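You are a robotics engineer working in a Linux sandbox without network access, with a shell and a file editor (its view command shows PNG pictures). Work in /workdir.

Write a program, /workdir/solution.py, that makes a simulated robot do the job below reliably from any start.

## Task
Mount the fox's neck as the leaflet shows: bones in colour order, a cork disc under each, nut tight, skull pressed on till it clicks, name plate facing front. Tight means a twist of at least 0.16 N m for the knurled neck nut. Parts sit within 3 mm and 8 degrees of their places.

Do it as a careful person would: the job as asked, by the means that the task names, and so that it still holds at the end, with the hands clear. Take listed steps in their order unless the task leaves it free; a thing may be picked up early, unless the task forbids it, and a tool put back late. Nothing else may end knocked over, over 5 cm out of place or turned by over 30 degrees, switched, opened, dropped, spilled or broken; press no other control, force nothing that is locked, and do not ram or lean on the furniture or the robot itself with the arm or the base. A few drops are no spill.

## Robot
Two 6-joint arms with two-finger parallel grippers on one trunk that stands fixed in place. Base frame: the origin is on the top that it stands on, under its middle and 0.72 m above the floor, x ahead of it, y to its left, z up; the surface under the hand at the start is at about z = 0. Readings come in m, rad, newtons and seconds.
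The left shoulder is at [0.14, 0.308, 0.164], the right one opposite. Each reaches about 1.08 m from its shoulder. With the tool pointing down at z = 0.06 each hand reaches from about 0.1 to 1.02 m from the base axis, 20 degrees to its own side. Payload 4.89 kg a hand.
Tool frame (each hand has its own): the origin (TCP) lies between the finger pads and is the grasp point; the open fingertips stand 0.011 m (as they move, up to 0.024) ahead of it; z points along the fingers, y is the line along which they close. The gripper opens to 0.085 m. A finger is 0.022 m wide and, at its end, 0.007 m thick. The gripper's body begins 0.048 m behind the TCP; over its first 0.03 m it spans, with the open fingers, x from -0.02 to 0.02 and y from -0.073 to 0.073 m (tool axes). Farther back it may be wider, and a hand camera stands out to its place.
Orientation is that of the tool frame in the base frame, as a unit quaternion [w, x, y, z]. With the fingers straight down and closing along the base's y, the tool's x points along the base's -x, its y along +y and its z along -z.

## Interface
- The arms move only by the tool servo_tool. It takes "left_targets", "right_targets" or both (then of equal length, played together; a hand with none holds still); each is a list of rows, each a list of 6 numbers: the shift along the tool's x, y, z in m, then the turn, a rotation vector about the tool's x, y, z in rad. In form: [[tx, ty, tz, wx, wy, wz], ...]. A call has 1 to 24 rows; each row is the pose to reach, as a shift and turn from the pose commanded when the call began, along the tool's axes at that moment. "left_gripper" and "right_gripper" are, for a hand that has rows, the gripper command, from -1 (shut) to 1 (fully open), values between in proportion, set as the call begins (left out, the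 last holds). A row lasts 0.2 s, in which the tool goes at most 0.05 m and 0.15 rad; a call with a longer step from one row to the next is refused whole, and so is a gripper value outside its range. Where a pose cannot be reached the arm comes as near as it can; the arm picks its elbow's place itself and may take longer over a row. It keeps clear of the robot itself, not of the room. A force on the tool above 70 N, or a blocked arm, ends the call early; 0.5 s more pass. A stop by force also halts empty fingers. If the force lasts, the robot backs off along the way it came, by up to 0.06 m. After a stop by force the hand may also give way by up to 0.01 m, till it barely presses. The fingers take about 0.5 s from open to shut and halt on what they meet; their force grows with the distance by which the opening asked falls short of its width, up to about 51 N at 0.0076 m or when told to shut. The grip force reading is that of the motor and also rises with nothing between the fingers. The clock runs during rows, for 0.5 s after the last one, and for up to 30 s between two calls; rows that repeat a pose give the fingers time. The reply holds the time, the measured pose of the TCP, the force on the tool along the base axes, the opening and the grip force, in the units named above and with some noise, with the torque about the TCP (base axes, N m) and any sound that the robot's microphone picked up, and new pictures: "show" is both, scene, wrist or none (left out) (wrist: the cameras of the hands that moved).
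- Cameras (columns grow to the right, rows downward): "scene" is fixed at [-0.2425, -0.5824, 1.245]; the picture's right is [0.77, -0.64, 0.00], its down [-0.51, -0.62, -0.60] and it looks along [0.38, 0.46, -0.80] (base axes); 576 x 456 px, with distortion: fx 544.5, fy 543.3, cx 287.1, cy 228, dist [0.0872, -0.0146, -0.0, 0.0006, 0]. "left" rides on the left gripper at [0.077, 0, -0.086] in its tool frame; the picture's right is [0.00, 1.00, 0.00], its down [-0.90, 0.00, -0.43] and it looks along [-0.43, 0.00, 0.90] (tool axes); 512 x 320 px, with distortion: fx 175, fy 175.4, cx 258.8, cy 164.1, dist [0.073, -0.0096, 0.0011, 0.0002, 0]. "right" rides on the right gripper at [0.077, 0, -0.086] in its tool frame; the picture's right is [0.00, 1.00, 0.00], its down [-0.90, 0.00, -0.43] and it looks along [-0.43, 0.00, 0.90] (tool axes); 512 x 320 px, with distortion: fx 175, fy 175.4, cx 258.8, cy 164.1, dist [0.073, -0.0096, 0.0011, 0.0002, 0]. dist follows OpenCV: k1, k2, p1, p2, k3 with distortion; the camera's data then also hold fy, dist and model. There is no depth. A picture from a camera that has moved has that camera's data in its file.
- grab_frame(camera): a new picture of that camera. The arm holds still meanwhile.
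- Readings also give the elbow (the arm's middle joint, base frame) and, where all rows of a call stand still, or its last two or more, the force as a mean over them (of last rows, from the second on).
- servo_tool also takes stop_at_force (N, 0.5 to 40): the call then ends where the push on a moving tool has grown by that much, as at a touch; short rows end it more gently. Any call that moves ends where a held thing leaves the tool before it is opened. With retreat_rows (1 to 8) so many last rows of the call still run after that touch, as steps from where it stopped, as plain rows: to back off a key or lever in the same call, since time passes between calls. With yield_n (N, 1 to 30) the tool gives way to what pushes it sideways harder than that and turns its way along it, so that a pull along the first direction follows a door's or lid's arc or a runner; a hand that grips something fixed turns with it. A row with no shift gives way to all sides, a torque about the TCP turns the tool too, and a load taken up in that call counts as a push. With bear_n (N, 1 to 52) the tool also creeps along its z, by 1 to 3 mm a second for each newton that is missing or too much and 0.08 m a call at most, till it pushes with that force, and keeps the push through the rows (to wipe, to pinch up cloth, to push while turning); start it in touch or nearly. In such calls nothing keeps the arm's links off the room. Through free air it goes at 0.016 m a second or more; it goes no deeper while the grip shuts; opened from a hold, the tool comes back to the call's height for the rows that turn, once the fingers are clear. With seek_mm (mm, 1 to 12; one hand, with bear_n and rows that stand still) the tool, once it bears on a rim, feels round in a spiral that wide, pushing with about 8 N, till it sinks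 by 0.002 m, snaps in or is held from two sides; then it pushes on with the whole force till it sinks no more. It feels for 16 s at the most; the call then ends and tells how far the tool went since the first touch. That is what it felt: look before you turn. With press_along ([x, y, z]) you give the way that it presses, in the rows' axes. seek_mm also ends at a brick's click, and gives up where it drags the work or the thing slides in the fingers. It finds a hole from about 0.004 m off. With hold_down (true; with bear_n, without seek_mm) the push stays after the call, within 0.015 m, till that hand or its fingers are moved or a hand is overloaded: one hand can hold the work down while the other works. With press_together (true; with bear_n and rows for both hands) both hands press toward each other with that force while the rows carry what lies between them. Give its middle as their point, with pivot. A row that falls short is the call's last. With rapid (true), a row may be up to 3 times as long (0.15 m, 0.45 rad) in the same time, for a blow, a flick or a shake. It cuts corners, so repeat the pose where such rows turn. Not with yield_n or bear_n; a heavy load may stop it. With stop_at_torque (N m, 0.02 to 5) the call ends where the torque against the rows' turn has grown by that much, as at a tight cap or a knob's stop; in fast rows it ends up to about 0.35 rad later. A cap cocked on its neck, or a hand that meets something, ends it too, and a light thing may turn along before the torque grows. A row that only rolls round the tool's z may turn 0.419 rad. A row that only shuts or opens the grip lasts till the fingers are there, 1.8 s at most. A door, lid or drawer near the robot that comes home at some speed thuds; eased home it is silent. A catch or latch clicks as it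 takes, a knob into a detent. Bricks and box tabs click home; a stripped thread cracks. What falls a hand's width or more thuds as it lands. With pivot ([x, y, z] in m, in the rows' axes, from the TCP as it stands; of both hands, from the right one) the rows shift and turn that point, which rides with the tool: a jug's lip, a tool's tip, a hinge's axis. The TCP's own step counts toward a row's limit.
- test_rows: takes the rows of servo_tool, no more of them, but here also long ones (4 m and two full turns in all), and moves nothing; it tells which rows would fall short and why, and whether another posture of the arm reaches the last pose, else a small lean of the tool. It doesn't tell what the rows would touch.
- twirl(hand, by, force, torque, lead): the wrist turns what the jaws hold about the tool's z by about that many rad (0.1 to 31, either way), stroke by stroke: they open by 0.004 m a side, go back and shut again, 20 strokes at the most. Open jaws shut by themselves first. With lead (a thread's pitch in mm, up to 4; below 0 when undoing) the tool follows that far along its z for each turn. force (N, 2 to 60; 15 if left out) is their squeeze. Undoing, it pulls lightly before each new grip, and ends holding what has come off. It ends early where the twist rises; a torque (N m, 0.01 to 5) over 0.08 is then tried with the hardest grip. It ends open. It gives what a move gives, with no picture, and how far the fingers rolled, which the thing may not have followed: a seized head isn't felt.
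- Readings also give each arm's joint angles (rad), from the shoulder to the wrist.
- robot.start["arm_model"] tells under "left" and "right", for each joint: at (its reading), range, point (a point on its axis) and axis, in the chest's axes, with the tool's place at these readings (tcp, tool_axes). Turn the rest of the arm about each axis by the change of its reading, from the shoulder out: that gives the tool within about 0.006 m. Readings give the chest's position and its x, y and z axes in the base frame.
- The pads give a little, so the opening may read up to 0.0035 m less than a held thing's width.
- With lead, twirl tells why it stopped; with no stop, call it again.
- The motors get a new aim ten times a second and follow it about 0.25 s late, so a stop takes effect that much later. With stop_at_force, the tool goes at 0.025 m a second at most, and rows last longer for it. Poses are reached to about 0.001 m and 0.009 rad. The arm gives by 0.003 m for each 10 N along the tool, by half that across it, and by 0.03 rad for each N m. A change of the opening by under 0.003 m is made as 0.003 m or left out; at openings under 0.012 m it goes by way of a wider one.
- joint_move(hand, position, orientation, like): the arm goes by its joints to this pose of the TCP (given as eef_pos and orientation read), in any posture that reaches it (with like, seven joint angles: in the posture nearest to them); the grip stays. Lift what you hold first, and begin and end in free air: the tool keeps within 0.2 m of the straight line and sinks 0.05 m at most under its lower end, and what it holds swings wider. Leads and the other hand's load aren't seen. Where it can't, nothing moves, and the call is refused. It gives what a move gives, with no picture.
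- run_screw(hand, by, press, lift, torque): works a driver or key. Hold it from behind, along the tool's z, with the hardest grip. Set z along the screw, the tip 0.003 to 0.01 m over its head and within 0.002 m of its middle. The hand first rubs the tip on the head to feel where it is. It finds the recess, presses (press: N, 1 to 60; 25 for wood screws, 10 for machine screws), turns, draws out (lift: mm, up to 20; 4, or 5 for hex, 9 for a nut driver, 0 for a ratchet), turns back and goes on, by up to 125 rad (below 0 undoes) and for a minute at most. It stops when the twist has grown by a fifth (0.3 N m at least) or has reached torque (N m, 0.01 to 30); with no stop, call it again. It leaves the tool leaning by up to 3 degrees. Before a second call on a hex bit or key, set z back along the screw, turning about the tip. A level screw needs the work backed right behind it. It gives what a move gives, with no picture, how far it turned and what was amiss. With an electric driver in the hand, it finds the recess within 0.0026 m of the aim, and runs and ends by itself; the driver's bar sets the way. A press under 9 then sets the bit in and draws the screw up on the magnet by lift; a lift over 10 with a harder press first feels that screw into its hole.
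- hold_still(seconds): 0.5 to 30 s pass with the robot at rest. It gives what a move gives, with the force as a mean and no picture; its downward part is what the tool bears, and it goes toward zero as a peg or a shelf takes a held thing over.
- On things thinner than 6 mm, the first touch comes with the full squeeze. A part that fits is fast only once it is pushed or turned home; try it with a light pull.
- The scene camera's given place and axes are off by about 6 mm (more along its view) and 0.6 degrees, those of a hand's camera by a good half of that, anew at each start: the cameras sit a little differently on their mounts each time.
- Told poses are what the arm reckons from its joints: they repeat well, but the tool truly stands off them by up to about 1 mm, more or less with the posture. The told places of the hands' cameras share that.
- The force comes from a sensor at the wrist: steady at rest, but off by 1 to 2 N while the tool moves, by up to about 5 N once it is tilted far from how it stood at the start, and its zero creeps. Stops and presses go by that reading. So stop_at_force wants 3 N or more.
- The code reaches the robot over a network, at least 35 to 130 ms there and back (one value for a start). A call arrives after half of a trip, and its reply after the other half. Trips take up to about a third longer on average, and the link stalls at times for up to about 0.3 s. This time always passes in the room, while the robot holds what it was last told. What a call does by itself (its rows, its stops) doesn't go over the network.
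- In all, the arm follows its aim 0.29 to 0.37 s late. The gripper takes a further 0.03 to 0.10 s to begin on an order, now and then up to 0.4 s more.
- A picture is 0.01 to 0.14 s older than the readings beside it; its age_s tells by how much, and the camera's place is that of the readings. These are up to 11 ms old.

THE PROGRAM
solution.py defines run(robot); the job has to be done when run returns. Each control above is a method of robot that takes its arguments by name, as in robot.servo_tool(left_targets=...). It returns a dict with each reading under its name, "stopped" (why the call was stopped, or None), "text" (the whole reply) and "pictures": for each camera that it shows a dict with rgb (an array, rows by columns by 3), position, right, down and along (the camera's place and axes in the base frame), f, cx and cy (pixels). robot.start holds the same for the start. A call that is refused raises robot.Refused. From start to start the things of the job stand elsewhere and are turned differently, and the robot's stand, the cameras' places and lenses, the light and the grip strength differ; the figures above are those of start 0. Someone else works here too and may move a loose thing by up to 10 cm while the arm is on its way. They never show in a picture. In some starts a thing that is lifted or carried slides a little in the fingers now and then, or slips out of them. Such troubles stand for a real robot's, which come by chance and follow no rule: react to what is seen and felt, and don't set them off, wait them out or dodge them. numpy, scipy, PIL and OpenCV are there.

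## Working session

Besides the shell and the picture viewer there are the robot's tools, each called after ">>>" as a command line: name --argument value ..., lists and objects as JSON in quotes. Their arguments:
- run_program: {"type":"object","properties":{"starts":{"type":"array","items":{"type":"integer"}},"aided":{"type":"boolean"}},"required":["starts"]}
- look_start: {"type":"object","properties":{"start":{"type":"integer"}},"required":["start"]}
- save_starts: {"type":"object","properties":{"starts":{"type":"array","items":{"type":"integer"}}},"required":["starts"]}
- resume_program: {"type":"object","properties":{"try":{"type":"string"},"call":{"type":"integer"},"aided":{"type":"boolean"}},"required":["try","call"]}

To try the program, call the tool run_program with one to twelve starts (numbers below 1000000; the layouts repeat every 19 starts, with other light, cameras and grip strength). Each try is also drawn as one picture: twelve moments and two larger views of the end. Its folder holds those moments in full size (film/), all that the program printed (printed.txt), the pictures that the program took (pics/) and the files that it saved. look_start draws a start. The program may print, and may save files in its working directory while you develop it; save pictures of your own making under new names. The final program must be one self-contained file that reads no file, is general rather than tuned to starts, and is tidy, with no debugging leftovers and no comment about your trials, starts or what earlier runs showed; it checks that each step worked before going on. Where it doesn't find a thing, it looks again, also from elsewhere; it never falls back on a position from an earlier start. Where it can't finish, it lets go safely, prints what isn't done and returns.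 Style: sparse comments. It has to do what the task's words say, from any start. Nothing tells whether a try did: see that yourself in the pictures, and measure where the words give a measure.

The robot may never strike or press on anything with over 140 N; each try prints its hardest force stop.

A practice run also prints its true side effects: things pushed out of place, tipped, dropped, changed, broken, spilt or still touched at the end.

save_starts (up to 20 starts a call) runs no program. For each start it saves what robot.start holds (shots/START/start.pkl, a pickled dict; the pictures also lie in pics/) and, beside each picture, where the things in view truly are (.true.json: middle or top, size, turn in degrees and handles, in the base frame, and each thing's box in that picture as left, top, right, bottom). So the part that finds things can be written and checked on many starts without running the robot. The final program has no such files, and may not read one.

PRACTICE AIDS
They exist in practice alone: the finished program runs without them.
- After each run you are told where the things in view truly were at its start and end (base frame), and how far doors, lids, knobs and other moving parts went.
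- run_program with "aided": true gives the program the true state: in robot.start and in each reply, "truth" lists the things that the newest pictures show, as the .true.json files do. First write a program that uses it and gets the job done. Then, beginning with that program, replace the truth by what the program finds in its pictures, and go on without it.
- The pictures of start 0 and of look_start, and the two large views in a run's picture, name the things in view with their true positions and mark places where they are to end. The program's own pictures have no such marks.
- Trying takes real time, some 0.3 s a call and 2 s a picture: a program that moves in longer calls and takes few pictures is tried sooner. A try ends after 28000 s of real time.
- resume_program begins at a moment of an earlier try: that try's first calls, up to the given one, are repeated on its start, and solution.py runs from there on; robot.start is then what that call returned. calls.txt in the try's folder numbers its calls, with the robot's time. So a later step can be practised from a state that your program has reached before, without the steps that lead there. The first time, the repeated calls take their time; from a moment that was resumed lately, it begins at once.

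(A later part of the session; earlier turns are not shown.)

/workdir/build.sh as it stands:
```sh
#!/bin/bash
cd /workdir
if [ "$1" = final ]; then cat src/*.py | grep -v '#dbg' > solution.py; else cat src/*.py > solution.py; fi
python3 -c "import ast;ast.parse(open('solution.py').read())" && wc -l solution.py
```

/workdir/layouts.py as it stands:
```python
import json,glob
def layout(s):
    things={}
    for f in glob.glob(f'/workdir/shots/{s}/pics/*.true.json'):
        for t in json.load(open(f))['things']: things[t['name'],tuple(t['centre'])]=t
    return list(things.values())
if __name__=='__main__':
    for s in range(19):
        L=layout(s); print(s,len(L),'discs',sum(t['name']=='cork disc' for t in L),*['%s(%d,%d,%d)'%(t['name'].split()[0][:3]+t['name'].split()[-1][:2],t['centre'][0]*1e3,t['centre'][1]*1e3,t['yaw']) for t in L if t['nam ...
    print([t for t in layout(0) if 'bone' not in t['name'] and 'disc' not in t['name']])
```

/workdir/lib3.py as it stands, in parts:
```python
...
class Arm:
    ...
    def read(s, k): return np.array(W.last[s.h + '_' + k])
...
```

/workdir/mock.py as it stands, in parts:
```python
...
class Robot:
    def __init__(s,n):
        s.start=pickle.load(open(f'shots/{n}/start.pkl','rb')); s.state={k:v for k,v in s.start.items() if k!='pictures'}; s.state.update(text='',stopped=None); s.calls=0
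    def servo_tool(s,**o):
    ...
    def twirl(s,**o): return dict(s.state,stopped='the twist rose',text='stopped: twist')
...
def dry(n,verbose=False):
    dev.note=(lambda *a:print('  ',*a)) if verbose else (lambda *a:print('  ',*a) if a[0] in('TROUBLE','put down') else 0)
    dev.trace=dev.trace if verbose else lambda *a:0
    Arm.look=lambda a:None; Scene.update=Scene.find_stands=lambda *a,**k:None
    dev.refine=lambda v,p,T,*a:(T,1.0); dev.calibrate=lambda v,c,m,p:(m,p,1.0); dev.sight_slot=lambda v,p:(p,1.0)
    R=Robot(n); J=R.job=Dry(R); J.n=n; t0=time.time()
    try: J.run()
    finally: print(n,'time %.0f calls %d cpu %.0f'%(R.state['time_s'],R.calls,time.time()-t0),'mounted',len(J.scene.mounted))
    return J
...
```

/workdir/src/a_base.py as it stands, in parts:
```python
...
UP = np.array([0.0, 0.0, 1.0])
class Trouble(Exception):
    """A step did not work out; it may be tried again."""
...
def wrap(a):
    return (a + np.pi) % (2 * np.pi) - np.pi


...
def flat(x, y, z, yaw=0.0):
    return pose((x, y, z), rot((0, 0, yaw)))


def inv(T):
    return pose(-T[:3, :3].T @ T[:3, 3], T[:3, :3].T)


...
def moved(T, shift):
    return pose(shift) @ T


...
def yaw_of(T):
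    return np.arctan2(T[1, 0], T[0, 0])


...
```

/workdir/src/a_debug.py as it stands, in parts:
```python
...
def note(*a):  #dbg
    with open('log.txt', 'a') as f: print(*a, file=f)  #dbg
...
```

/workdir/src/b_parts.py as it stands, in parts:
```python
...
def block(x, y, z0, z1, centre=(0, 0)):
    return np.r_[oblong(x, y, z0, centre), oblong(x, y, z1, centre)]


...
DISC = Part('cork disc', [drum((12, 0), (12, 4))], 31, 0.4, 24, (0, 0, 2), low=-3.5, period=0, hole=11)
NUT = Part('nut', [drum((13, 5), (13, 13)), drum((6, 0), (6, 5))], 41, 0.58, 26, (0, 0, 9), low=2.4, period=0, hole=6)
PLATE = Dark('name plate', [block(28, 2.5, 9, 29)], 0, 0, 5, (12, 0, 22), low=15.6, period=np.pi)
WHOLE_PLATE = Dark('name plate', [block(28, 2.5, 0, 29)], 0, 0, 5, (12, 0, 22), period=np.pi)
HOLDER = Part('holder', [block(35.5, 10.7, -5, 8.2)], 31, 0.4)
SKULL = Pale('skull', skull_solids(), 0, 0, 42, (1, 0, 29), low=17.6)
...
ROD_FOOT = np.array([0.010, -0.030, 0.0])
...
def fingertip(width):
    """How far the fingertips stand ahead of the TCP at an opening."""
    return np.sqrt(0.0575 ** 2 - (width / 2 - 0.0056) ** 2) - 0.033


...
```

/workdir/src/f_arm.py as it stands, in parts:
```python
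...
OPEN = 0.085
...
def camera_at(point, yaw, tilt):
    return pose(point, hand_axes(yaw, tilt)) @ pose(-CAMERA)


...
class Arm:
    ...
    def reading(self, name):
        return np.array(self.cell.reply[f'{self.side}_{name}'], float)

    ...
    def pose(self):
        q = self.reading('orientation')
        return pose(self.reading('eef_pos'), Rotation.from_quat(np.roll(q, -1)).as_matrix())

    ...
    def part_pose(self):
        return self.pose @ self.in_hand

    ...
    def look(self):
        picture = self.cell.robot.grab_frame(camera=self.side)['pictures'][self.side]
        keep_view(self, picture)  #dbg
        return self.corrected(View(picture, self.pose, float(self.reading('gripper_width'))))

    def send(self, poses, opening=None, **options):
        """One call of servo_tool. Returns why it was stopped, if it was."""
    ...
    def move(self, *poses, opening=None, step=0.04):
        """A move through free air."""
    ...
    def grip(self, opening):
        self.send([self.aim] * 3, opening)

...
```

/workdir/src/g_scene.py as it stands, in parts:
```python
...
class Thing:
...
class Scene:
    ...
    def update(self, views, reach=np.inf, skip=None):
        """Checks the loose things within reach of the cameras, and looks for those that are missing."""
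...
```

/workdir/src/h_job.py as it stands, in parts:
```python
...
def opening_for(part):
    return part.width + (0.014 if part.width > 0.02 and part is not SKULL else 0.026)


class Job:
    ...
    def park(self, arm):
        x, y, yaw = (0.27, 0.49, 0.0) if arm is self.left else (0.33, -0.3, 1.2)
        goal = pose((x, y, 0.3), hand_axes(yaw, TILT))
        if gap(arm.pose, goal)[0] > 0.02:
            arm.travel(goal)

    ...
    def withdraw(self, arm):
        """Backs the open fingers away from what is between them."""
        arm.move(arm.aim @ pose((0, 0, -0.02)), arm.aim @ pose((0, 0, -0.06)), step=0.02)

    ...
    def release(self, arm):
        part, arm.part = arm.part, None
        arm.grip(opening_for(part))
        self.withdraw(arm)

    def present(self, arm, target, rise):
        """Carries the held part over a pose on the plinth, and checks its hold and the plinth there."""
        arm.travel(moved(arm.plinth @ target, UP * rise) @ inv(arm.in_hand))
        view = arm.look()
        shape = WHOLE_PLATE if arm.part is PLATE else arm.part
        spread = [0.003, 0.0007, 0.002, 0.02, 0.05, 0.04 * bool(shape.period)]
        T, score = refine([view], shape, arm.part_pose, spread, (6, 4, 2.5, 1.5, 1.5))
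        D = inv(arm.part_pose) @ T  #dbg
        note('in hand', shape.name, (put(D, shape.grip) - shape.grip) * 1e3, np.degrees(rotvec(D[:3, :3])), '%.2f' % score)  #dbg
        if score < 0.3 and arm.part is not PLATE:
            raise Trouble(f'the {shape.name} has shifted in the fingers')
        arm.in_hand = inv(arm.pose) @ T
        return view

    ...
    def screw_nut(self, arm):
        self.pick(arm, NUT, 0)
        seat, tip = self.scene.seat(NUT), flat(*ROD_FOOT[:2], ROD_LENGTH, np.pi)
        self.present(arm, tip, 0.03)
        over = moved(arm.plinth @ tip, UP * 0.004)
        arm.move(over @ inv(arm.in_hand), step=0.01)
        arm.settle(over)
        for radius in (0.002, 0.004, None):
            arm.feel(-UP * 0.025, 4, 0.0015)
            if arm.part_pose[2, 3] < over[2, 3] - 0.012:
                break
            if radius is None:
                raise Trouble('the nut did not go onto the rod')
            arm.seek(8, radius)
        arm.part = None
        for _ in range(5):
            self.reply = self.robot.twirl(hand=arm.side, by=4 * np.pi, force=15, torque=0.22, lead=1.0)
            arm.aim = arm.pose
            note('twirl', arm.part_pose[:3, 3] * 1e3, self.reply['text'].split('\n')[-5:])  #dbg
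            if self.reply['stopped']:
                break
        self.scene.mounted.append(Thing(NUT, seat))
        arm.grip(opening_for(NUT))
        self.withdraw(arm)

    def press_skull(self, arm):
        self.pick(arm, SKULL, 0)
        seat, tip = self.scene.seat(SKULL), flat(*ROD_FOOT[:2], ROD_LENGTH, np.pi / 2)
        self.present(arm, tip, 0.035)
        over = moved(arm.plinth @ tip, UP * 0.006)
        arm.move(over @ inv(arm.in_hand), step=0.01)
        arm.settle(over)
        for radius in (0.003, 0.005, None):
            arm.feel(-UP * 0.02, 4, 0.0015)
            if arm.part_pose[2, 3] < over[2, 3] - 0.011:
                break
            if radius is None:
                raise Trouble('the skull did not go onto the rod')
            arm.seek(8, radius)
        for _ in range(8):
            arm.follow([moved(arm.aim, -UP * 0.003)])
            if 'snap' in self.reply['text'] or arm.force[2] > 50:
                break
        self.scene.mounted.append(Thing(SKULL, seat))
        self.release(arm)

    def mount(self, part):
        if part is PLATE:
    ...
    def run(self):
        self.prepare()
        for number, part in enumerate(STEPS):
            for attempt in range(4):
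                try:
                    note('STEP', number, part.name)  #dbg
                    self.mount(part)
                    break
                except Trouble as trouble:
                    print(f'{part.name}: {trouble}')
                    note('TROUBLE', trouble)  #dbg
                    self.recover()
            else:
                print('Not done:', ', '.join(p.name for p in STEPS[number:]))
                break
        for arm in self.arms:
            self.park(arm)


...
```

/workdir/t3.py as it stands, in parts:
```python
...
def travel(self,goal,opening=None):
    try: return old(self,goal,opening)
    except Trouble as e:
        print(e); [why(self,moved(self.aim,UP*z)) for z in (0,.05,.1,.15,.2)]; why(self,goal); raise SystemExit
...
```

```bash
cd /workdir && cat > sub.py <<'E'
def sub(p,a,b):
    p='/workdir/src/'+p if not p.startswith('/') else p
    s=open(p).read(); assert s.count(a)==1,(p,a,s.count(a)); open(p,'w').write(s.replace(a,b))
E
python3 - <<'E'
from sub import sub
sub('b_parts.py',"block(35.5, 10.7, -5, 8.2)","block(35.5, 10.7, -5, 8.2, (0.8, -0.3))")
sub('h_job.py',"part.width + (0.014 if part.width > 0.02 and part is not SKULL else 0.026)","part.width + (0.026 if part in (PLATE, SKULL) else 0.01)")
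sub('h_job.py',"(0.33, -0.3, 1.2)","(0.35, -0.36, 1.2)")
sub('h_job.py',"""        spread = [0.003, 0.0007, 0.002, 0.02, 0.05, 0.04 * bool(shape.period)]
""","""        spread = [0.003, 0.0007, 0.002, 0.02, 0.05, 0.04 * bool(shape.period)]
        if shape is NUT:
            spread = [0.002, 0.0007, 0, 0, 0, 0]
""")
sub('h_job.py',"""        if score < 0.3 and arm.part is not PLATE:
            raise Trouble(f'the {shape.name} has shifted in the fingers')
        arm.in_hand = inv(arm.pose) @ T
""","""        if score < 0.3 and arm.part not in (PLATE, DISC):
            raise Trouble(f'the {shape.name} has shifted in the fingers')
        if score >= 0.3:
            arm.in_hand = inv(arm.pose) @ T
""")
sub('h_job.py',"""        for _ in range(5):
            self.reply = self.robot.twirl(hand=arm.side, by=4 * np.pi, force=15, torque=0.22, lead=1.0)
            arm.aim = arm.pose
            note('twirl', arm.part_pose[:3, 3] * 1e3, self.reply['text'].split('\\n')[-5:])  #dbg
            if self.reply['stopped']:
                break
""","""        working = moved(arm.aim, UP * ((arm.plinth @ seat)[2, 3] + 0.006 + fingertip(NUT.width) - arm.aim[2, 3]))
        for _ in range(5):
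            arm.grip(NUT.width + 0.01)
            arm.move(working)
            self.reply = self.robot.twirl(hand=arm.side, by=4 * np.pi, force=15, torque=0.22, lead=1.0)
            arm.aim = arm.pose
            note('twirl', arm.pose[:3, 3] * 1e3, 'yaw %.2f' % yaw_of(arm.pose), self.reply['text'].split('\\n')[-3:], self.reply['stopped'], [k for k in self.reply if 'left' not in k and 'right' not in k])  #dbg
            if self.reply['stopped']:
                break
        arm.grip(0.016); y0 = yaw_of(arm.pose); note('torque', arm.reading('wrist_torque') * 1e3)  #dbg
        arm.send([arm.aim @ flat(0, 0, 0, 0.004 * (i + 1)) for i in range(20)], stop_at_torque=0.18); note('torque', arm.reading('wrist_torque') * 1e3, 'turned %.3f' % wrap(y0 - yaw_of(arm.pose)))  #dbg
        arm.send([arm.aim] * 3); note('torque', arm.reading('wrist_torque') * 1e3, 'turned %.3f' % wrap(y0 - yaw_of(arm.pose)))  #dbg
""")
sub('h_job.py',"""        arm.grip(opening_for(NUT))
        self.withdraw(arm)
""","""        arm.grip(opening_for(NUT))
        self.withdraw(arm)
        self.park(arm); side_look(self)  #dbg
""")
sub('h_job.py',"""        self.scene.mounted.append(Thing(SKULL, seat))
        self.release(arm)
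""","""        self.scene.mounted.append(Thing(SKULL, seat))
        self.release(arm)
        side_look(self)  #dbg
""")
sub('h_job.py',"""                    note('STEP', number, part.name)  #dbg
""","""                    note('STEP', number, part.name); keep_state(self, number)  #dbg
""")
s=open('src/a_debug.py').read()
s+='''def side_look(job):  #dbg
    try: job.left.travel(job.scene.plinth @ flat(*ROD_FOOT, 0.0) @ camera_at((0.15, 0, 0.225), 0, 1.05), OPEN); job.left.look()  #dbg
    except Trouble as e: note('side look', e)  #dbg
def keep_state(job, number):  #dbg
    pack = lambda things: [(t.part.name, t.T) for t in things]; s = job.scene  #dbg
    pickle.dump(dict(board=s.board, plinth=s.plinth, loose=pack(s.loose), stands=pack(s.stands), mounted=pack(s.mounted), time=job.reply['time_s'], arms=[dict(mount=a.mount, board_colour=a.board_colour, plinth=a.plinth, aim=a.aim, opening=a.opening) for a in job.arms]), open('state%02d.pkl' % number, 'wb'))  #dbg
'''
open('src/a_debug.py','w').write(s)
sub('/workdir/mock.py',"dev.trace=dev.trace if verbose","dev.keep_state=lambda *a:0; dev.trace=dev.trace if verbose")
sub('/workdir/mock.py',"s.state.update(text='',stopped=None)","s.state.update(text='',stopped=None,right_wrist_torque=[0,0,0])")
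E
python3 t3.py $(seq 0 18) | cut -c1-200; rm -f log.txt
```

```text
the left arm has no room at its goal
  at [270. 490. 300.] yaw 0.00 boxes [101, 276, 338, 245, 258] other 430 hand-fore 54 wrist-upper 161 low [483, 472, 400, 278] ball [259.67 469.5  281.45   3.5 ]
  at [270. 490. 350.] yaw 0.00 boxes [101, 273, 372, 278, 303] other 430 hand-fore 48 wrist-upper 175 low [511, 522, 450, 328] ball [415.23 490.   472.52  40.  ]
  at [270. 490. 400.] yaw 0.00 boxes [101, 275, 409, 315, 334] other 430 hand-fore 42 wrist-upper 182 low [511, 572, 500, 378] ball [415.23 490.   522.52  40.  ]
  at [270. 490. 450.] yaw 0.00 boxes [101, 281, 448, 354, 366] other 430 hand-fore 31 wrist-upper 186 low [513, 622, 550, 428] ball [377.3  504.   493.41  20.  ]
  at [270. 490. 500.] yaw 0.00 boxes [101, 291, 489, 396, 397] other 430 hand-fore 20 wrist-upper 184 low [515, 672, 600, 478] ball [377.3  504.   543.41  20.  ]
  at [413.22  80.   149.28] yaw 0.00 boxes [180, 68, 57, 0, 38] other 229 hand-fore 96 wrist-upper 272 low [310, 299, 214, 129] ball [578.03  80.   243.82  40.  ]
0 time 721 calls 308 cpu 5 mounted 19
the left arm has no room at its goal
  at [270. 490. 300.] yaw 0.00 boxes [101, 275, 338, 245, 258] other 430 hand-fore 54 wrist-upper 161 low [483, 472, 400, 278] ball [259.65 469.5  281.47   3.5 ]
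  at [270. 490. 350.] yaw 0.00 boxes [101, 273, 372, 278, 303] other 430 hand-fore 48 wrist-upper 174 low [511, 522, 450, 328] ball [415.22 490.   472.51  40.  ]
  at [270. 490. 400.] yaw 0.00 boxes [101, 275, 409, 315, 334] other 430 hand-fore 42 wrist-upper 182 low [511, 572, 500, 378] ball [415.22 490.   522.51  40.  ]
  at [270. 490. 450.] yaw 0.00 boxes [101, 281, 448, 354, 366] other 430 hand-fore 31 wrist-upper 186 low [513, 622, 550, 428] ball [377.28 476.   493.41  20.  ]
  at [270. 490. 500.] yaw 0.00 boxes [101, 291, 489, 396, 397] other 430 hand-fore 20 wrist-upper 184 low [515, 672, 600, 478] ball [377.28 476.   543.41  20.  ]
  at [413.22  80.   149.28] yaw 0.00 boxes [180, 68, 57, 0, 38] other 229 hand-fore 96 wrist-upper 272 low [310, 299, 214, 129] ball [578.03  80.   243.83  40.  ]
1 time 720 calls 308 cpu 5 mounted 19
the left arm has no room at its goal
  at [270. 490. 300.] yaw 0.00 boxes [101, 275, 338, 245, 258] other 429 hand-fore 54 wrist-upper 161 low [483, 472, 400, 278] ball [259.67 469.5  281.47   3.5 ]
  at [270. 490. 350.] yaw 0.00 boxes [101, 273, 372, 278, 303] other 429 hand-fore 48 wrist-upper 174 low [511, 522, 450, 328] ball [415.23 490.   472.53  40.  ]
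  at [270. 490. 400.] yaw 0.00 boxes [101, 275, 409, 315, 334] other 429 hand-fore 42 wrist-upper 182 low [511, 572, 500, 378] ball [415.23 490.   522.53  40.  ]
  at [270. 490. 450.] yaw 0.00 boxes [101, 281, 448, 354, 366] other 430 hand-fore 31 wrist-upper 186 low [513, 622, 550, 428] ball [377.3  504.   493.42  20.  ]
  at [270. 490. 500.] yaw 0.00 boxes [101, 291, 489, 396, 397] other 430 hand-fore 20 wrist-upper 184 low [515, 672, 600, 478] ball [377.3  504.   543.42  20.  ]
  at [413.22  80.   149.28] yaw 0.00 boxes [180, 68, 57, 0, 38] other 229 hand-fore 96 wrist-upper 272 low [310, 299, 214, 129] ball [578.02  80.   243.82  40.  ]
2 time 722 calls 308 cpu 5 mounted 19
the left arm has no room at its goal
  at [270. 490. 300.] yaw 0.00 boxes [101, 275, 338, 245, 258] other 430 hand-fore 54 wrist-upper 161 low [483, 472, 400, 278] ball [259.65 469.5  281.44   3.5 ]
  at [270. 490. 350.] yaw 0.00 boxes [101, 273, 372, 278, 303] other 430 hand-fore 48 wrist-upper 174 low [511, 522, 450, 328] ball [415.21 490.   472.5   40.  ]
  at [270. 490. 400.] yaw 0.00 boxes [101, 275, 409, 315, 334] other 430 hand-fore 42 wrist-upper 182 low [511, 572, 500, 378] ball [415.21 490.   522.5   40.  ]
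  at [270. 490. 450.] yaw 0.00 boxes [101, 281, 448, 354, 366] other 430 hand-fore 31 wrist-upper 186 low [513, 622, 550, 428] ball [377.28 504.   493.4   20.  ]
  at [270. 490. 500.] yaw 0.00 boxes [101, 291, 489, 396, 397] other 430 hand-fore 20 wrist-upper 184 low [515, 672, 600, 478] ball [377.28 504.   543.4   20.  ]
  at [413.22  80.   149.28] yaw 0.00 boxes [180, 68, 57, 0, 38] other 229 hand-fore 96 wrist-upper 272 low [310, 299, 214, 129] ball [578.04  80.   243.83  40.  ]
3 time 732 calls 311 cpu 5 mounted 19
   put down purple bone [ 380. -400.    9.]
   put down yellow bone [ 360. -280.    9.]
the left arm has no room at its goal
  at [270. 490. 300.] yaw 0.00 boxes [101, 275, 337, 245, 258] other 430 hand-fore 54 wrist-upper 161 low [483, 472, 400, 278] ball [259.65 469.5  281.44   3.5 ]
  at [270. 490. 350.] yaw 0.00 boxes [101, 273, 372, 278, 303] other 430 hand-fore 48 wrist-upper 174 low [511, 522, 450, 328] ball [415.21 490.   472.5   40.  ]
  at [270. 490. 400.] yaw 0.00 boxes [101, 275, 409, 315, 334] other 430 hand-fore 42 wrist-upper 182 low [511, 572, 500, 378] ball [415.21 490.   522.5   40.  ]
  at [270. 490. 450.] yaw 0.00 boxes [101, 281, 448, 354, 366] other 430 hand-fore 31 wrist-upper 186 low [513, 622, 550, 428] ball [377.28 504.   493.4   20.  ]
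  at [270. 490. 500.] yaw 0.00 boxes [101, 291, 489, 396, 397] other 430 hand-fore 20 wrist-upper 184 low [515, 672, 600, 478] ball [377.28 504.   543.4   20.  ]
  at [413.22  80.   149.28] yaw 0.00 boxes [180, 68, 57, 0, 38] other 229 hand-fore 96 wrist-upper 272 low [310, 299, 214, 129] ball [578.04  80.   243.83  40.  ]
4 time 797 calls 340 cpu 5 mounted 19
the left arm has no room at its goal
  at [270. 490. 300.] yaw 0.00 boxes [101, 276, 338, 245, 258] other 430 hand-fore 54 wrist-upper 161 low [483, 472, 400, 278] ball [259.66 469.5  281.46   3.5 ]
  at [270. 490. 350.] yaw 0.00 boxes [101, 273, 372, 278, 303] other 430 hand-fore 48 wrist-upper 174 low [511, 522, 450, 328] ball [415.22 490.   472.52  40.  ]
  at [270. 490. 400.] yaw 0.00 boxes [101, 275, 409, 315, 334] other 430 hand-fore 42 wrist-upper 182 low [511, 572, 500, 378] ball [415.22 490.   522.52  40.  ]
  at [270. 490. 450.] yaw 0.00 boxes [101, 281, 448, 354, 366] other 430 hand-fore 31 wrist-upper 186 low [513, 622, 550, 428] ball [377.29 504.   493.41  20.  ]
  at [270. 490. 500.] yaw 0.00 boxes [101, 291, 489, 396, 397] other 430 hand-fore 20 wrist-upper 184 low [515, 672, 600, 478] ball [377.29 504.   543.41  20.  ]
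  at [413.22  80.   149.28] yaw 0.00 boxes [180, 68, 57, 0, 38] other 229 hand-fore 96 wrist-upper 272 low [310, 299, 214, 129] ball [578.03  80.   243.82  40.  ]
5 time 729 calls 310 cpu 5 mounted 19
the left arm has no room at its goal
  at [270. 490. 300.] yaw 0.00 boxes [101, 275, 338, 245, 258] other 430 hand-fore 54 wrist-upper 161 low [483, 472, 400, 278] ball [259.68 469.51 281.47   3.5 ]
  at [270. 490. 350.] yaw 0.00 boxes [101, 273, 372, 278, 303] other 430 hand-fore 48 wrist-upper 175 low [511, 522, 450, 328] ball [415.24 490.   472.53  40.  ]
  at [270. 490. 400.] yaw 0.00 boxes [101, 275, 409, 315, 334] other 430 hand-fore 42 wrist-upper 182 low [511, 572, 500, 378] ball [415.24 490.   522.53  40.  ]
  at [270. 490. 450.] yaw 0.00 boxes [101, 281, 448, 354, 366] other 430 hand-fore 31 wrist-upper 186 low [513, 622, 550, 428] ball [377.31 504.   493.43  20.  ]
  at [270. 490. 500.] yaw 0.00 boxes [101, 291, 489, 396, 397] other 430 hand-fore 20 wrist-upper 184 low [515, 672, 600, 478] ball [377.31 504.   543.43  20.  ]
  at [413.22  80.   149.28] yaw 0.00 boxes [180, 68, 57, 0, 38] other 228 hand-fore 96 wrist-upper 272 low [310, 299, 214, 129] ball [578.01  80.   243.81  40.  ]
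6 time 726 calls 310 cpu 5 mounted 19
the left arm has no room at its goal
  at [270. 490. 300.] yaw 0.00 boxes [101, 276, 337, 245, 258] other 430 hand-fore 54 wrist-upper 161 low [483, 472, 400, 278] ball [259.67 469.5  281.47   3.5 ]
  at [270. 490. 350.] yaw 0.00 boxes [101, 273, 372, 278, 303] other 430 hand-fore 48 wrist-upper 174 low [511, 522, 450, 328] ball [415.24 490.   472.53  40.  ]
  at [270. 490. 400.] yaw 0.00 boxes [101, 275, 409, 315, 334] other 430 hand-fore 42 wrist-upper 182 low [511, 572, 500, 378] ball [415.24 490.   522.53  40.  ]
  at [270. 490. 450.] yaw 0.00 boxes [101, 281, 448, 354, 366] other 430 hand-fore 31 wrist-upper 186 low [513, 622, 550, 428] ball [377.3  504.   493.43  20.  ]
  at [270. 490. 500.] yaw 0.00 boxes [101, 291, 489, 396, 397] other 430 hand-fore 20 wrist-upper 184 low [515, 672, 600, 478] ball [377.3  504.   543.43  20.  ]
  at [413.22  80.   149.28] yaw 0.00 boxes [180, 68, 57, 0, 38] other 229 hand-fore 96 wrist-upper 272 low [310, 299, 214, 129] ball [578.02  80.   243.82  40.  ]
7 time 721 calls 308 cpu 5 mounted 19
the left arm has no room at its goal
  at [270. 490. 300.] yaw 0.00 boxes [101, 275, 338, 245, 258] other 430 hand-fore 54 wrist-upper 161 low [483, 472, 400, 278] ball [259.67 469.5  281.45   3.5 ]
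  at [270. 490. 350.] yaw 0.00 boxes [101, 273, 372, 278, 303] other 430 hand-fore 48 wrist-upper 174 low [511, 522, 450, 328] ball [415.23 490.   472.52  40.  ]
  at [270. 490. 400.] yaw 0.00 boxes [101, 275, 409, 315, 334] other 430 hand-fore 42 wrist-upper 182 low [511, 572, 500, 378] ball [415.23 490.   522.52  40.  ]
  at [270. 490. 450.] yaw 0.00 boxes [101, 281, 448, 354, 366] other 430 hand-fore 31 wrist-upper 186 low [513, 622, 550, 428] ball [377.3  504.   493.41  20.  ]
  at [270. 490. 500.] yaw 0.00 boxes [101, 291, 489, 396, 397] other 430 hand-fore 20 wrist-upper 184 low [515, 672, 600, 478] ball [377.3  504.   543.41  20.  ]
  at [413.22  80.   149.28] yaw 0.00 boxes [180, 68, 57, 0, 38] other 229 hand-fore 96 wrist-upper 272 low [310, 299, 214, 129] ball [578.03  80.   243.82  40.  ]
8 time 726 calls 310 cpu 5 mounted 19
the left arm has no room at its goal
  at [270. 490. 300.] yaw 0.00 boxes [101, 275, 337, 245, 258] other 430 hand-fore 54 wrist-upper 161 low [483, 472, 400, 278] ball [259.63 469.49 281.46   3.5 ]
  at [270. 490. 350.] yaw 0.00 boxes [101, 273, 372, 278, 303] other 430 hand-fore 48 wrist-upper 174 low [511, 522, 450, 328] ball [415.21 490.   472.51  40.  ]
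  at [270. 490. 400.] yaw 0.00 boxes [101, 275, 408, 315, 334] other 430 hand-fore 42 wrist-upper 182 low [511, 572, 500, 378] ball [415.21 490.   522.51  40.  ]
  at [270. 490. 450.] yaw 0.00 boxes [101, 281, 448, 354, 366] other 430 hand-fore 31 wrist-upper 186 low [513, 622, 550, 428] ball [377.27 476.   493.41  20.  ]
  at [270. 490. 500.] yaw 0.00 boxes [101, 291, 489, 396, 397] other 430 hand-fore 20 wrist-upper 184 low [515, 672, 600, 478] ball [377.27 476.   543.41  20.  ]
  at [413.22  80.   149.28] yaw 0.00 boxes [180, 68, 57, 0, 38] other 229 hand-fore 96 wrist-upper 272 low [310, 299, 214, 129] ball [578.04  80.   243.83  40.  ]
9 time 723 calls 309 cpu 5 mounted 19
the left arm has no room at its goal
  at [270. 490. 300.] yaw 0.00 boxes [101, 275, 338, 245, 258] other 430 hand-fore 54 wrist-upper 161 low [483, 472, 400, 278] ball [259.65 469.5  281.44   3.5 ]
  at [270. 490. 350.] yaw 0.00 boxes [101, 273, 372, 278, 303] other 430 hand-fore 48 wrist-upper 174 low [511, 522, 450, 328] ball [415.21 490.   472.5   40.  ]
  at [270. 490. 400.] yaw 0.00 boxes [101, 275, 409, 315, 334] other 430 hand-fore 42 wrist-upper 182 low [511, 572, 500, 378] ball [415.21 490.   522.5   40.  ]
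  at [270. 490. 450.] yaw 0.00 boxes [101, 281, 448, 354, 366] other 430 hand-fore 31 wrist-upper 186 low [513, 622, 550, 428] ball [377.28 504.   493.4   20.  ]
  at [270. 490. 500.] yaw 0.00 boxes [101, 291, 489, 396, 397] other 430 hand-fore 20 wrist-upper 184 low [515, 672, 600, 478] ball [377.28 504.   543.4   20.  ]
  at [413.22  80.   149.28] yaw 0.00 boxes [180, 68, 57, 0, 38] other 229 hand-fore 96 wrist-upper 272 low [310, 299, 214, 129] ball [578.04  80.   243.83  40.  ]
10 time 722 calls 308 cpu 5 mounted 19
the left arm has no room at its goal
  at [270. 490. 300.] yaw 0.00 boxes [101, 275, 337, 245, 258] other 429 hand-fore 54 wrist-upper 161 low [483, 472, 400, 278] ball [259.65 469.5  281.45   3.5 ]
  at [270. 490. 350.] yaw 0.00 boxes [101, 273, 372, 278, 303] other 429 hand-fore 48 wrist-upper 175 low [511, 522, 450, 328] ball [415.21 490.   472.5   40.  ]
  at [270. 490. 400.] yaw 0.00 boxes [101, 275, 408, 315, 334] other 429 hand-fore 42 wrist-upper 182 low [511, 572, 500, 378] ball [415.21 490.   522.5   40.  ]
  at [270. 490. 450.] yaw 0.00 boxes [101, 281, 448, 354, 366] other 429 hand-fore 31 wrist-upper 186 low [513, 622, 550, 428] ball [377.28 504.   493.4   20.  ]
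  at [270. 490. 500.] yaw 0.00 boxes [101, 291, 489, 396, 397] other 430 hand-fore 20 wrist-upper 184 low [515, 672, 600, 478] ball [377.28 504.   543.4   20.  ]
  at [413.22  80.   149.28] yaw 0.00 boxes [180, 68, 57, 0, 38] other 229 hand-fore 96 wrist-upper 272 low [310, 299, 214, 129] ball [578.04  80.   243.83  40.  ]
11 time 724 calls 309 cpu 5 mounted 19
the left arm has no room at its goal
  at [270. 490. 300.] yaw 0.00 boxes [101, 275, 338, 245, 258] other 430 hand-fore 54 wrist-upper 161 low [483, 472, 400, 278] ball [259.66 469.5  281.46   3.5 ]
  at [270. 490. 350.] yaw 0.00 boxes [101, 273, 372, 278, 303] other 430 hand-fore 48 wrist-upper 174 low [511, 522, 450, 328] ball [415.22 490.   472.51  40.  ]
  at [270. 490. 400.] yaw 0.00 boxes [101, 275, 409, 315, 334] other 430 hand-fore 42 wrist-upper 182 low [511, 572, 500, 378] ball [415.22 490.   522.51  40.  ]
  at [270. 490. 450.] yaw 0.00 boxes [101, 281, 448, 354, 366] other 430 hand-fore 31 wrist-upper 186 low [513, 622, 550, 428] ball [377.29 504.   493.41  20.  ]
  at [270. 490. 500.] yaw 0.00 boxes [101, 291, 489, 396, 397] other 430 hand-fore 20 wrist-upper 184 low [515, 672, 600, 478] ball [377.29 504.   543.41  20.  ]
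  at [413.22  80.   149.28] yaw 0.00 boxes [180, 68, 57, 0, 38] other 228 hand-fore 96 wrist-upper 272 low [310, 299, 214, 129] ball [578.03  80.   243.83  40.  ]
12 time 724 calls 309 cpu 5 mounted 19
   put down yellow bone [ 360. -300.    9.]
the left arm has no room at its goal
  at [270. 490. 300.] yaw 0.00 boxes [101, 275, 338, 245, 258] other 430 hand-fore 54 wrist-upper 161 low [483, 472, 400, 278] ball [259.69 469.51 281.47   3.5 ]
  at [270. 490. 350.] yaw 0.00 boxes [101, 273, 372, 278, 303] other 430 hand-fore 48 wrist-upper 174 low [511, 522, 450, 328] ball [415.25 490.   472.54  40.  ]
  at [270. 490. 400.] yaw 0.00 boxes [101, 275, 409, 315, 334] other 430 hand-fore 42 wrist-upper 182 low [511, 572, 500, 378] ball [415.25 490.   522.54  40.  ]
  at [270. 490. 450.] yaw 0.00 boxes [101, 281, 448, 354, 366] other 430 hand-fore 31 wrist-upper 186 low [513, 622, 550, 428] ball [377.32 504.01 493.43  20.  ]
  at [270. 490. 500.] yaw 0.00 boxes [101, 291, 489, 396, 397] other 430 hand-fore 20 wrist-upper 184 low [515, 672, 600, 478] ball [377.32 504.01 543.43  20.  ]
  at [413.22  80.   149.28] yaw 0.00 boxes [180, 68, 57, 0, 38] other 229 hand-fore 96 wrist-upper 272 low [310, 299, 214, 129] ball [578.01  80.   243.81  40.  ]
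13 time 750 calls 321 cpu 5 mounted 19
the left arm has no room at its goal
  at [270. 490. 300.] yaw 0.00 boxes [101, 275, 337, 245, 258] other 430 hand-fore 54 wrist-upper 161 low [483, 472, 400, 278] ball [259.64 469.5  281.47   3.5 ]
  at [270. 490. 350.] yaw 0.00 boxes [101, 273, 372, 278, 303] other 430 hand-fore 48 wrist-upper 174 low [511, 522, 450, 328] ball [415.21 490.   472.51  40.  ]
  at [270. 490. 400.] yaw 0.00 boxes [101, 275, 409, 315, 334] other 430 hand-fore 42 wrist-upper 182 low [511, 572, 500, 378] ball [415.21 490.   522.51  40.  ]
  at [270. 490. 450.] yaw 0.00 boxes [101, 281, 448, 354, 366] other 430 hand-fore 31 wrist-upper 186 low [513, 622, 550, 428] ball [377.28 476.   493.41  20.  ]
  at [270. 490. 500.] yaw 0.00 boxes [101, 291, 489, 396, 397] other 430 hand-fore 20 wrist-upper 184 low [515, 672, 600, 478] ball [377.28 476.   543.41  20.  ]
  at [413.22  80.   149.28] yaw 0.00 boxes [180, 68, 57, 0, 38] other 229 hand-fore 96 wrist-upper 272 low [310, 299, 214, 129] ball [578.03  80.   243.83  40.  ]
14 time 739 calls 313 cpu 5 mounted 19
   put down yellow bone [ 380. -300.    9.]
the left arm has no room at its goal
  at [270. 490. 300.] yaw 0.00 boxes [101, 275, 338, 245, 258] other 430 hand-fore 54 wrist-upper 161 low [483, 472, 400, 278] ball [259.66 469.5  281.45   3.5 ]
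  at [270. 490. 350.] yaw 0.00 boxes [101, 273, 372, 278, 303] other 430 hand-fore 48 wrist-upper 174 low [511, 522, 450, 328] ball [415.22 490.   472.51  40.  ]
  at [270. 490. 400.] yaw 0.00 boxes [101, 275, 409, 315, 334] other 430 hand-fore 42 wrist-upper 182 low [511, 572, 500, 378] ball [415.22 490.   522.51  40.  ]
  at [270. 490. 450.] yaw 0.00 boxes [101, 281, 448, 354, 366] other 430 hand-fore 31 wrist-upper 186 low [513, 622, 550, 428] ball [377.29 504.   493.41  20.  ]
  at [270. 490. 500.] yaw 0.00 boxes [101, 291, 489, 396, 397] other 430 hand-fore 20 wrist-upper 184 low [515, 672, 600, 478] ball [377.29 504.   543.41  20.  ]
  at [413.22  80.   149.28] yaw 0.00 boxes [180, 68, 57, 0, 38] other 229 hand-fore 96 wrist-upper 272 low [310, 299, 214, 129] ball [578.03  80.   243.82  40.  ]
15 time 747 calls 321 cpu 5 mounted 19
the left arm has no room at its goal
  at [270. 490. 300.] yaw 0.00 boxes [101, 275, 338, 245, 258] other 430 hand-fore 54 wrist-upper 161 low [483, 472, 400, 278] ball [259.63 469.49 281.45   3.5 ]
  at [270. 490. 350.] yaw 0.00 boxes [101, 273, 372, 278, 303] other 430 hand-fore 48 wrist-upper 174 low [510, 522, 450, 328] ball [415.2  489.99 472.5   40.  ]
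  at [270. 490. 400.] yaw 0.00 boxes [101, 275, 409, 315, 334] other 430 hand-fore 42 wrist-upper 182 low [511, 572, 500, 378] ball [415.2  489.99 522.5   40.  ]
  at [270. 490. 450.] yaw 0.00 boxes [101, 281, 448, 354, 366] other 430 hand-fore 31 wrist-upper 186 low [513, 622, 550, 428] ball [377.26 476.   493.4   20.  ]
  at [270. 490. 500.] yaw 0.00 boxes [101, 291, 489, 396, 397] other 430 hand-fore 20 wrist-upper 184 low [515, 672, 600, 478] ball [377.26 476.   543.4   20.  ]
  at [413.22  80.   149.28] yaw 0.00 boxes [180, 68, 57, 0, 38] other 229 hand-fore 96 wrist-upper 272 low [310, 299, 214, 129] ball [578.05  80.   243.84  40.  ]
16 time 721 calls 308 cpu 5 mounted 19
the left arm has no room at its goal
  at [270. 490. 300.] yaw 0.00 boxes [101, 275, 337, 245, 258] other 430 hand-fore 54 wrist-upper 161 low [483, 472, 400, 278] ball [259.66 469.5  281.48   3.5 ]
  at [270. 490. 350.] yaw 0.00 boxes [101, 273, 372, 278, 303] other 430 hand-fore 48 wrist-upper 174 low [511, 522, 450, 328] ball [415.23 490.   472.52  40.  ]
  at [270. 490. 400.] yaw 0.00 boxes [101, 275, 409, 315, 334] other 430 hand-fore 42 wrist-upper 182 low [511, 572, 500, 378] ball [415.23 490.   522.52  40.  ]
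  at [270. 490. 450.] yaw 0.00 boxes [101, 281, 448, 354, 366] other 430 hand-fore 31 wrist-upper 186 low [513, 622, 550, 428] ball [377.29 476.   493.42  20.  ]
  at [270. 490. 500.] yaw 0.00 boxes [101, 291, 489, 396, 397] other 430 hand-fore 20 wrist-upper 184 low [515, 672, 600, 478] ball [377.29 476.   543.42  20.  ]
  at [413.22  80.   149.28] yaw 0.00 boxes [180, 68, 57, 0, 38] other 229 hand-fore 96 wrist-upper 272 low [310, 299, 214, 129] ball [578.02  80.   243.82  40.  ]
17 time 721 calls 308 cpu 5 mounted 19
the left arm has no room at its goal
  at [270. 490. 300.] yaw 0.00 boxes [101, 275, 337, 245, 258] other 430 hand-fore 54 wrist-upper 161 low [483, 472, 400, 278] ball [259.65 469.5  281.46   3.5 ]
  at [270. 490. 350.] yaw 0.00 boxes [101, 273, 372, 278, 303] other 430 hand-fore 48 wrist-upper 174 low [511, 522, 450, 328] ball [415.21 490.   472.51  40.  ]
  at [270. 490. 400.] yaw 0.00 boxes [101, 275, 409, 315, 334] other 430 hand-fore 42 wrist-upper 182 low [511, 572, 500, 378] ball [415.21 490.   522.51  40.  ]
  at [270. 490. 450.] yaw 0.00 boxes [101, 281, 448, 354, 366] other 430 hand-fore 31 wrist-upper 186 low [513, 622, 550, 428] ball [377.28 476.   493.41  20.  ]
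  at [270. 490. 500.] yaw 0.00 boxes [101, 291, 489, 396, 397] other 430 hand-fore 20 wrist-upper 184 low [515, 672, 600, 478] ball [377.28 476.   543.41  20.  ]
  at [413.22  80.   149.28] yaw 0.00 boxes [180, 68, 57, 0, 38] other 229 hand-fore 96 wrist-upper 272 low [310, 299, 214, 129] ball [578.03  80.   243.83  40.  ]
18 time 720 calls 308 cpu 5 mounted 19
```

```bash
cd /workdir && sed -i 's/flat(\*ROD_FOOT, 0.0) @ camera_at((0.15, 0, 0.225), 0, 1.05)/flat(*ROD_FOOT, 0.7) @ camera_at((0.13, 0, 0.215), 0, 1.0)/' src/a_debug.py && python3 t3.py 1 4 | cut -c1-200 | head -12; rm -f log.txt; ./build.sh
```

```text
1 time 772 calls 333 cpu 6 mounted 20
   put down purple bone [ 380. -400.    9.]
   put down yellow bone [ 360. -280.    9.]
4 time 849 calls 365 cpu 6 mounted 20
1434 solution.py
```

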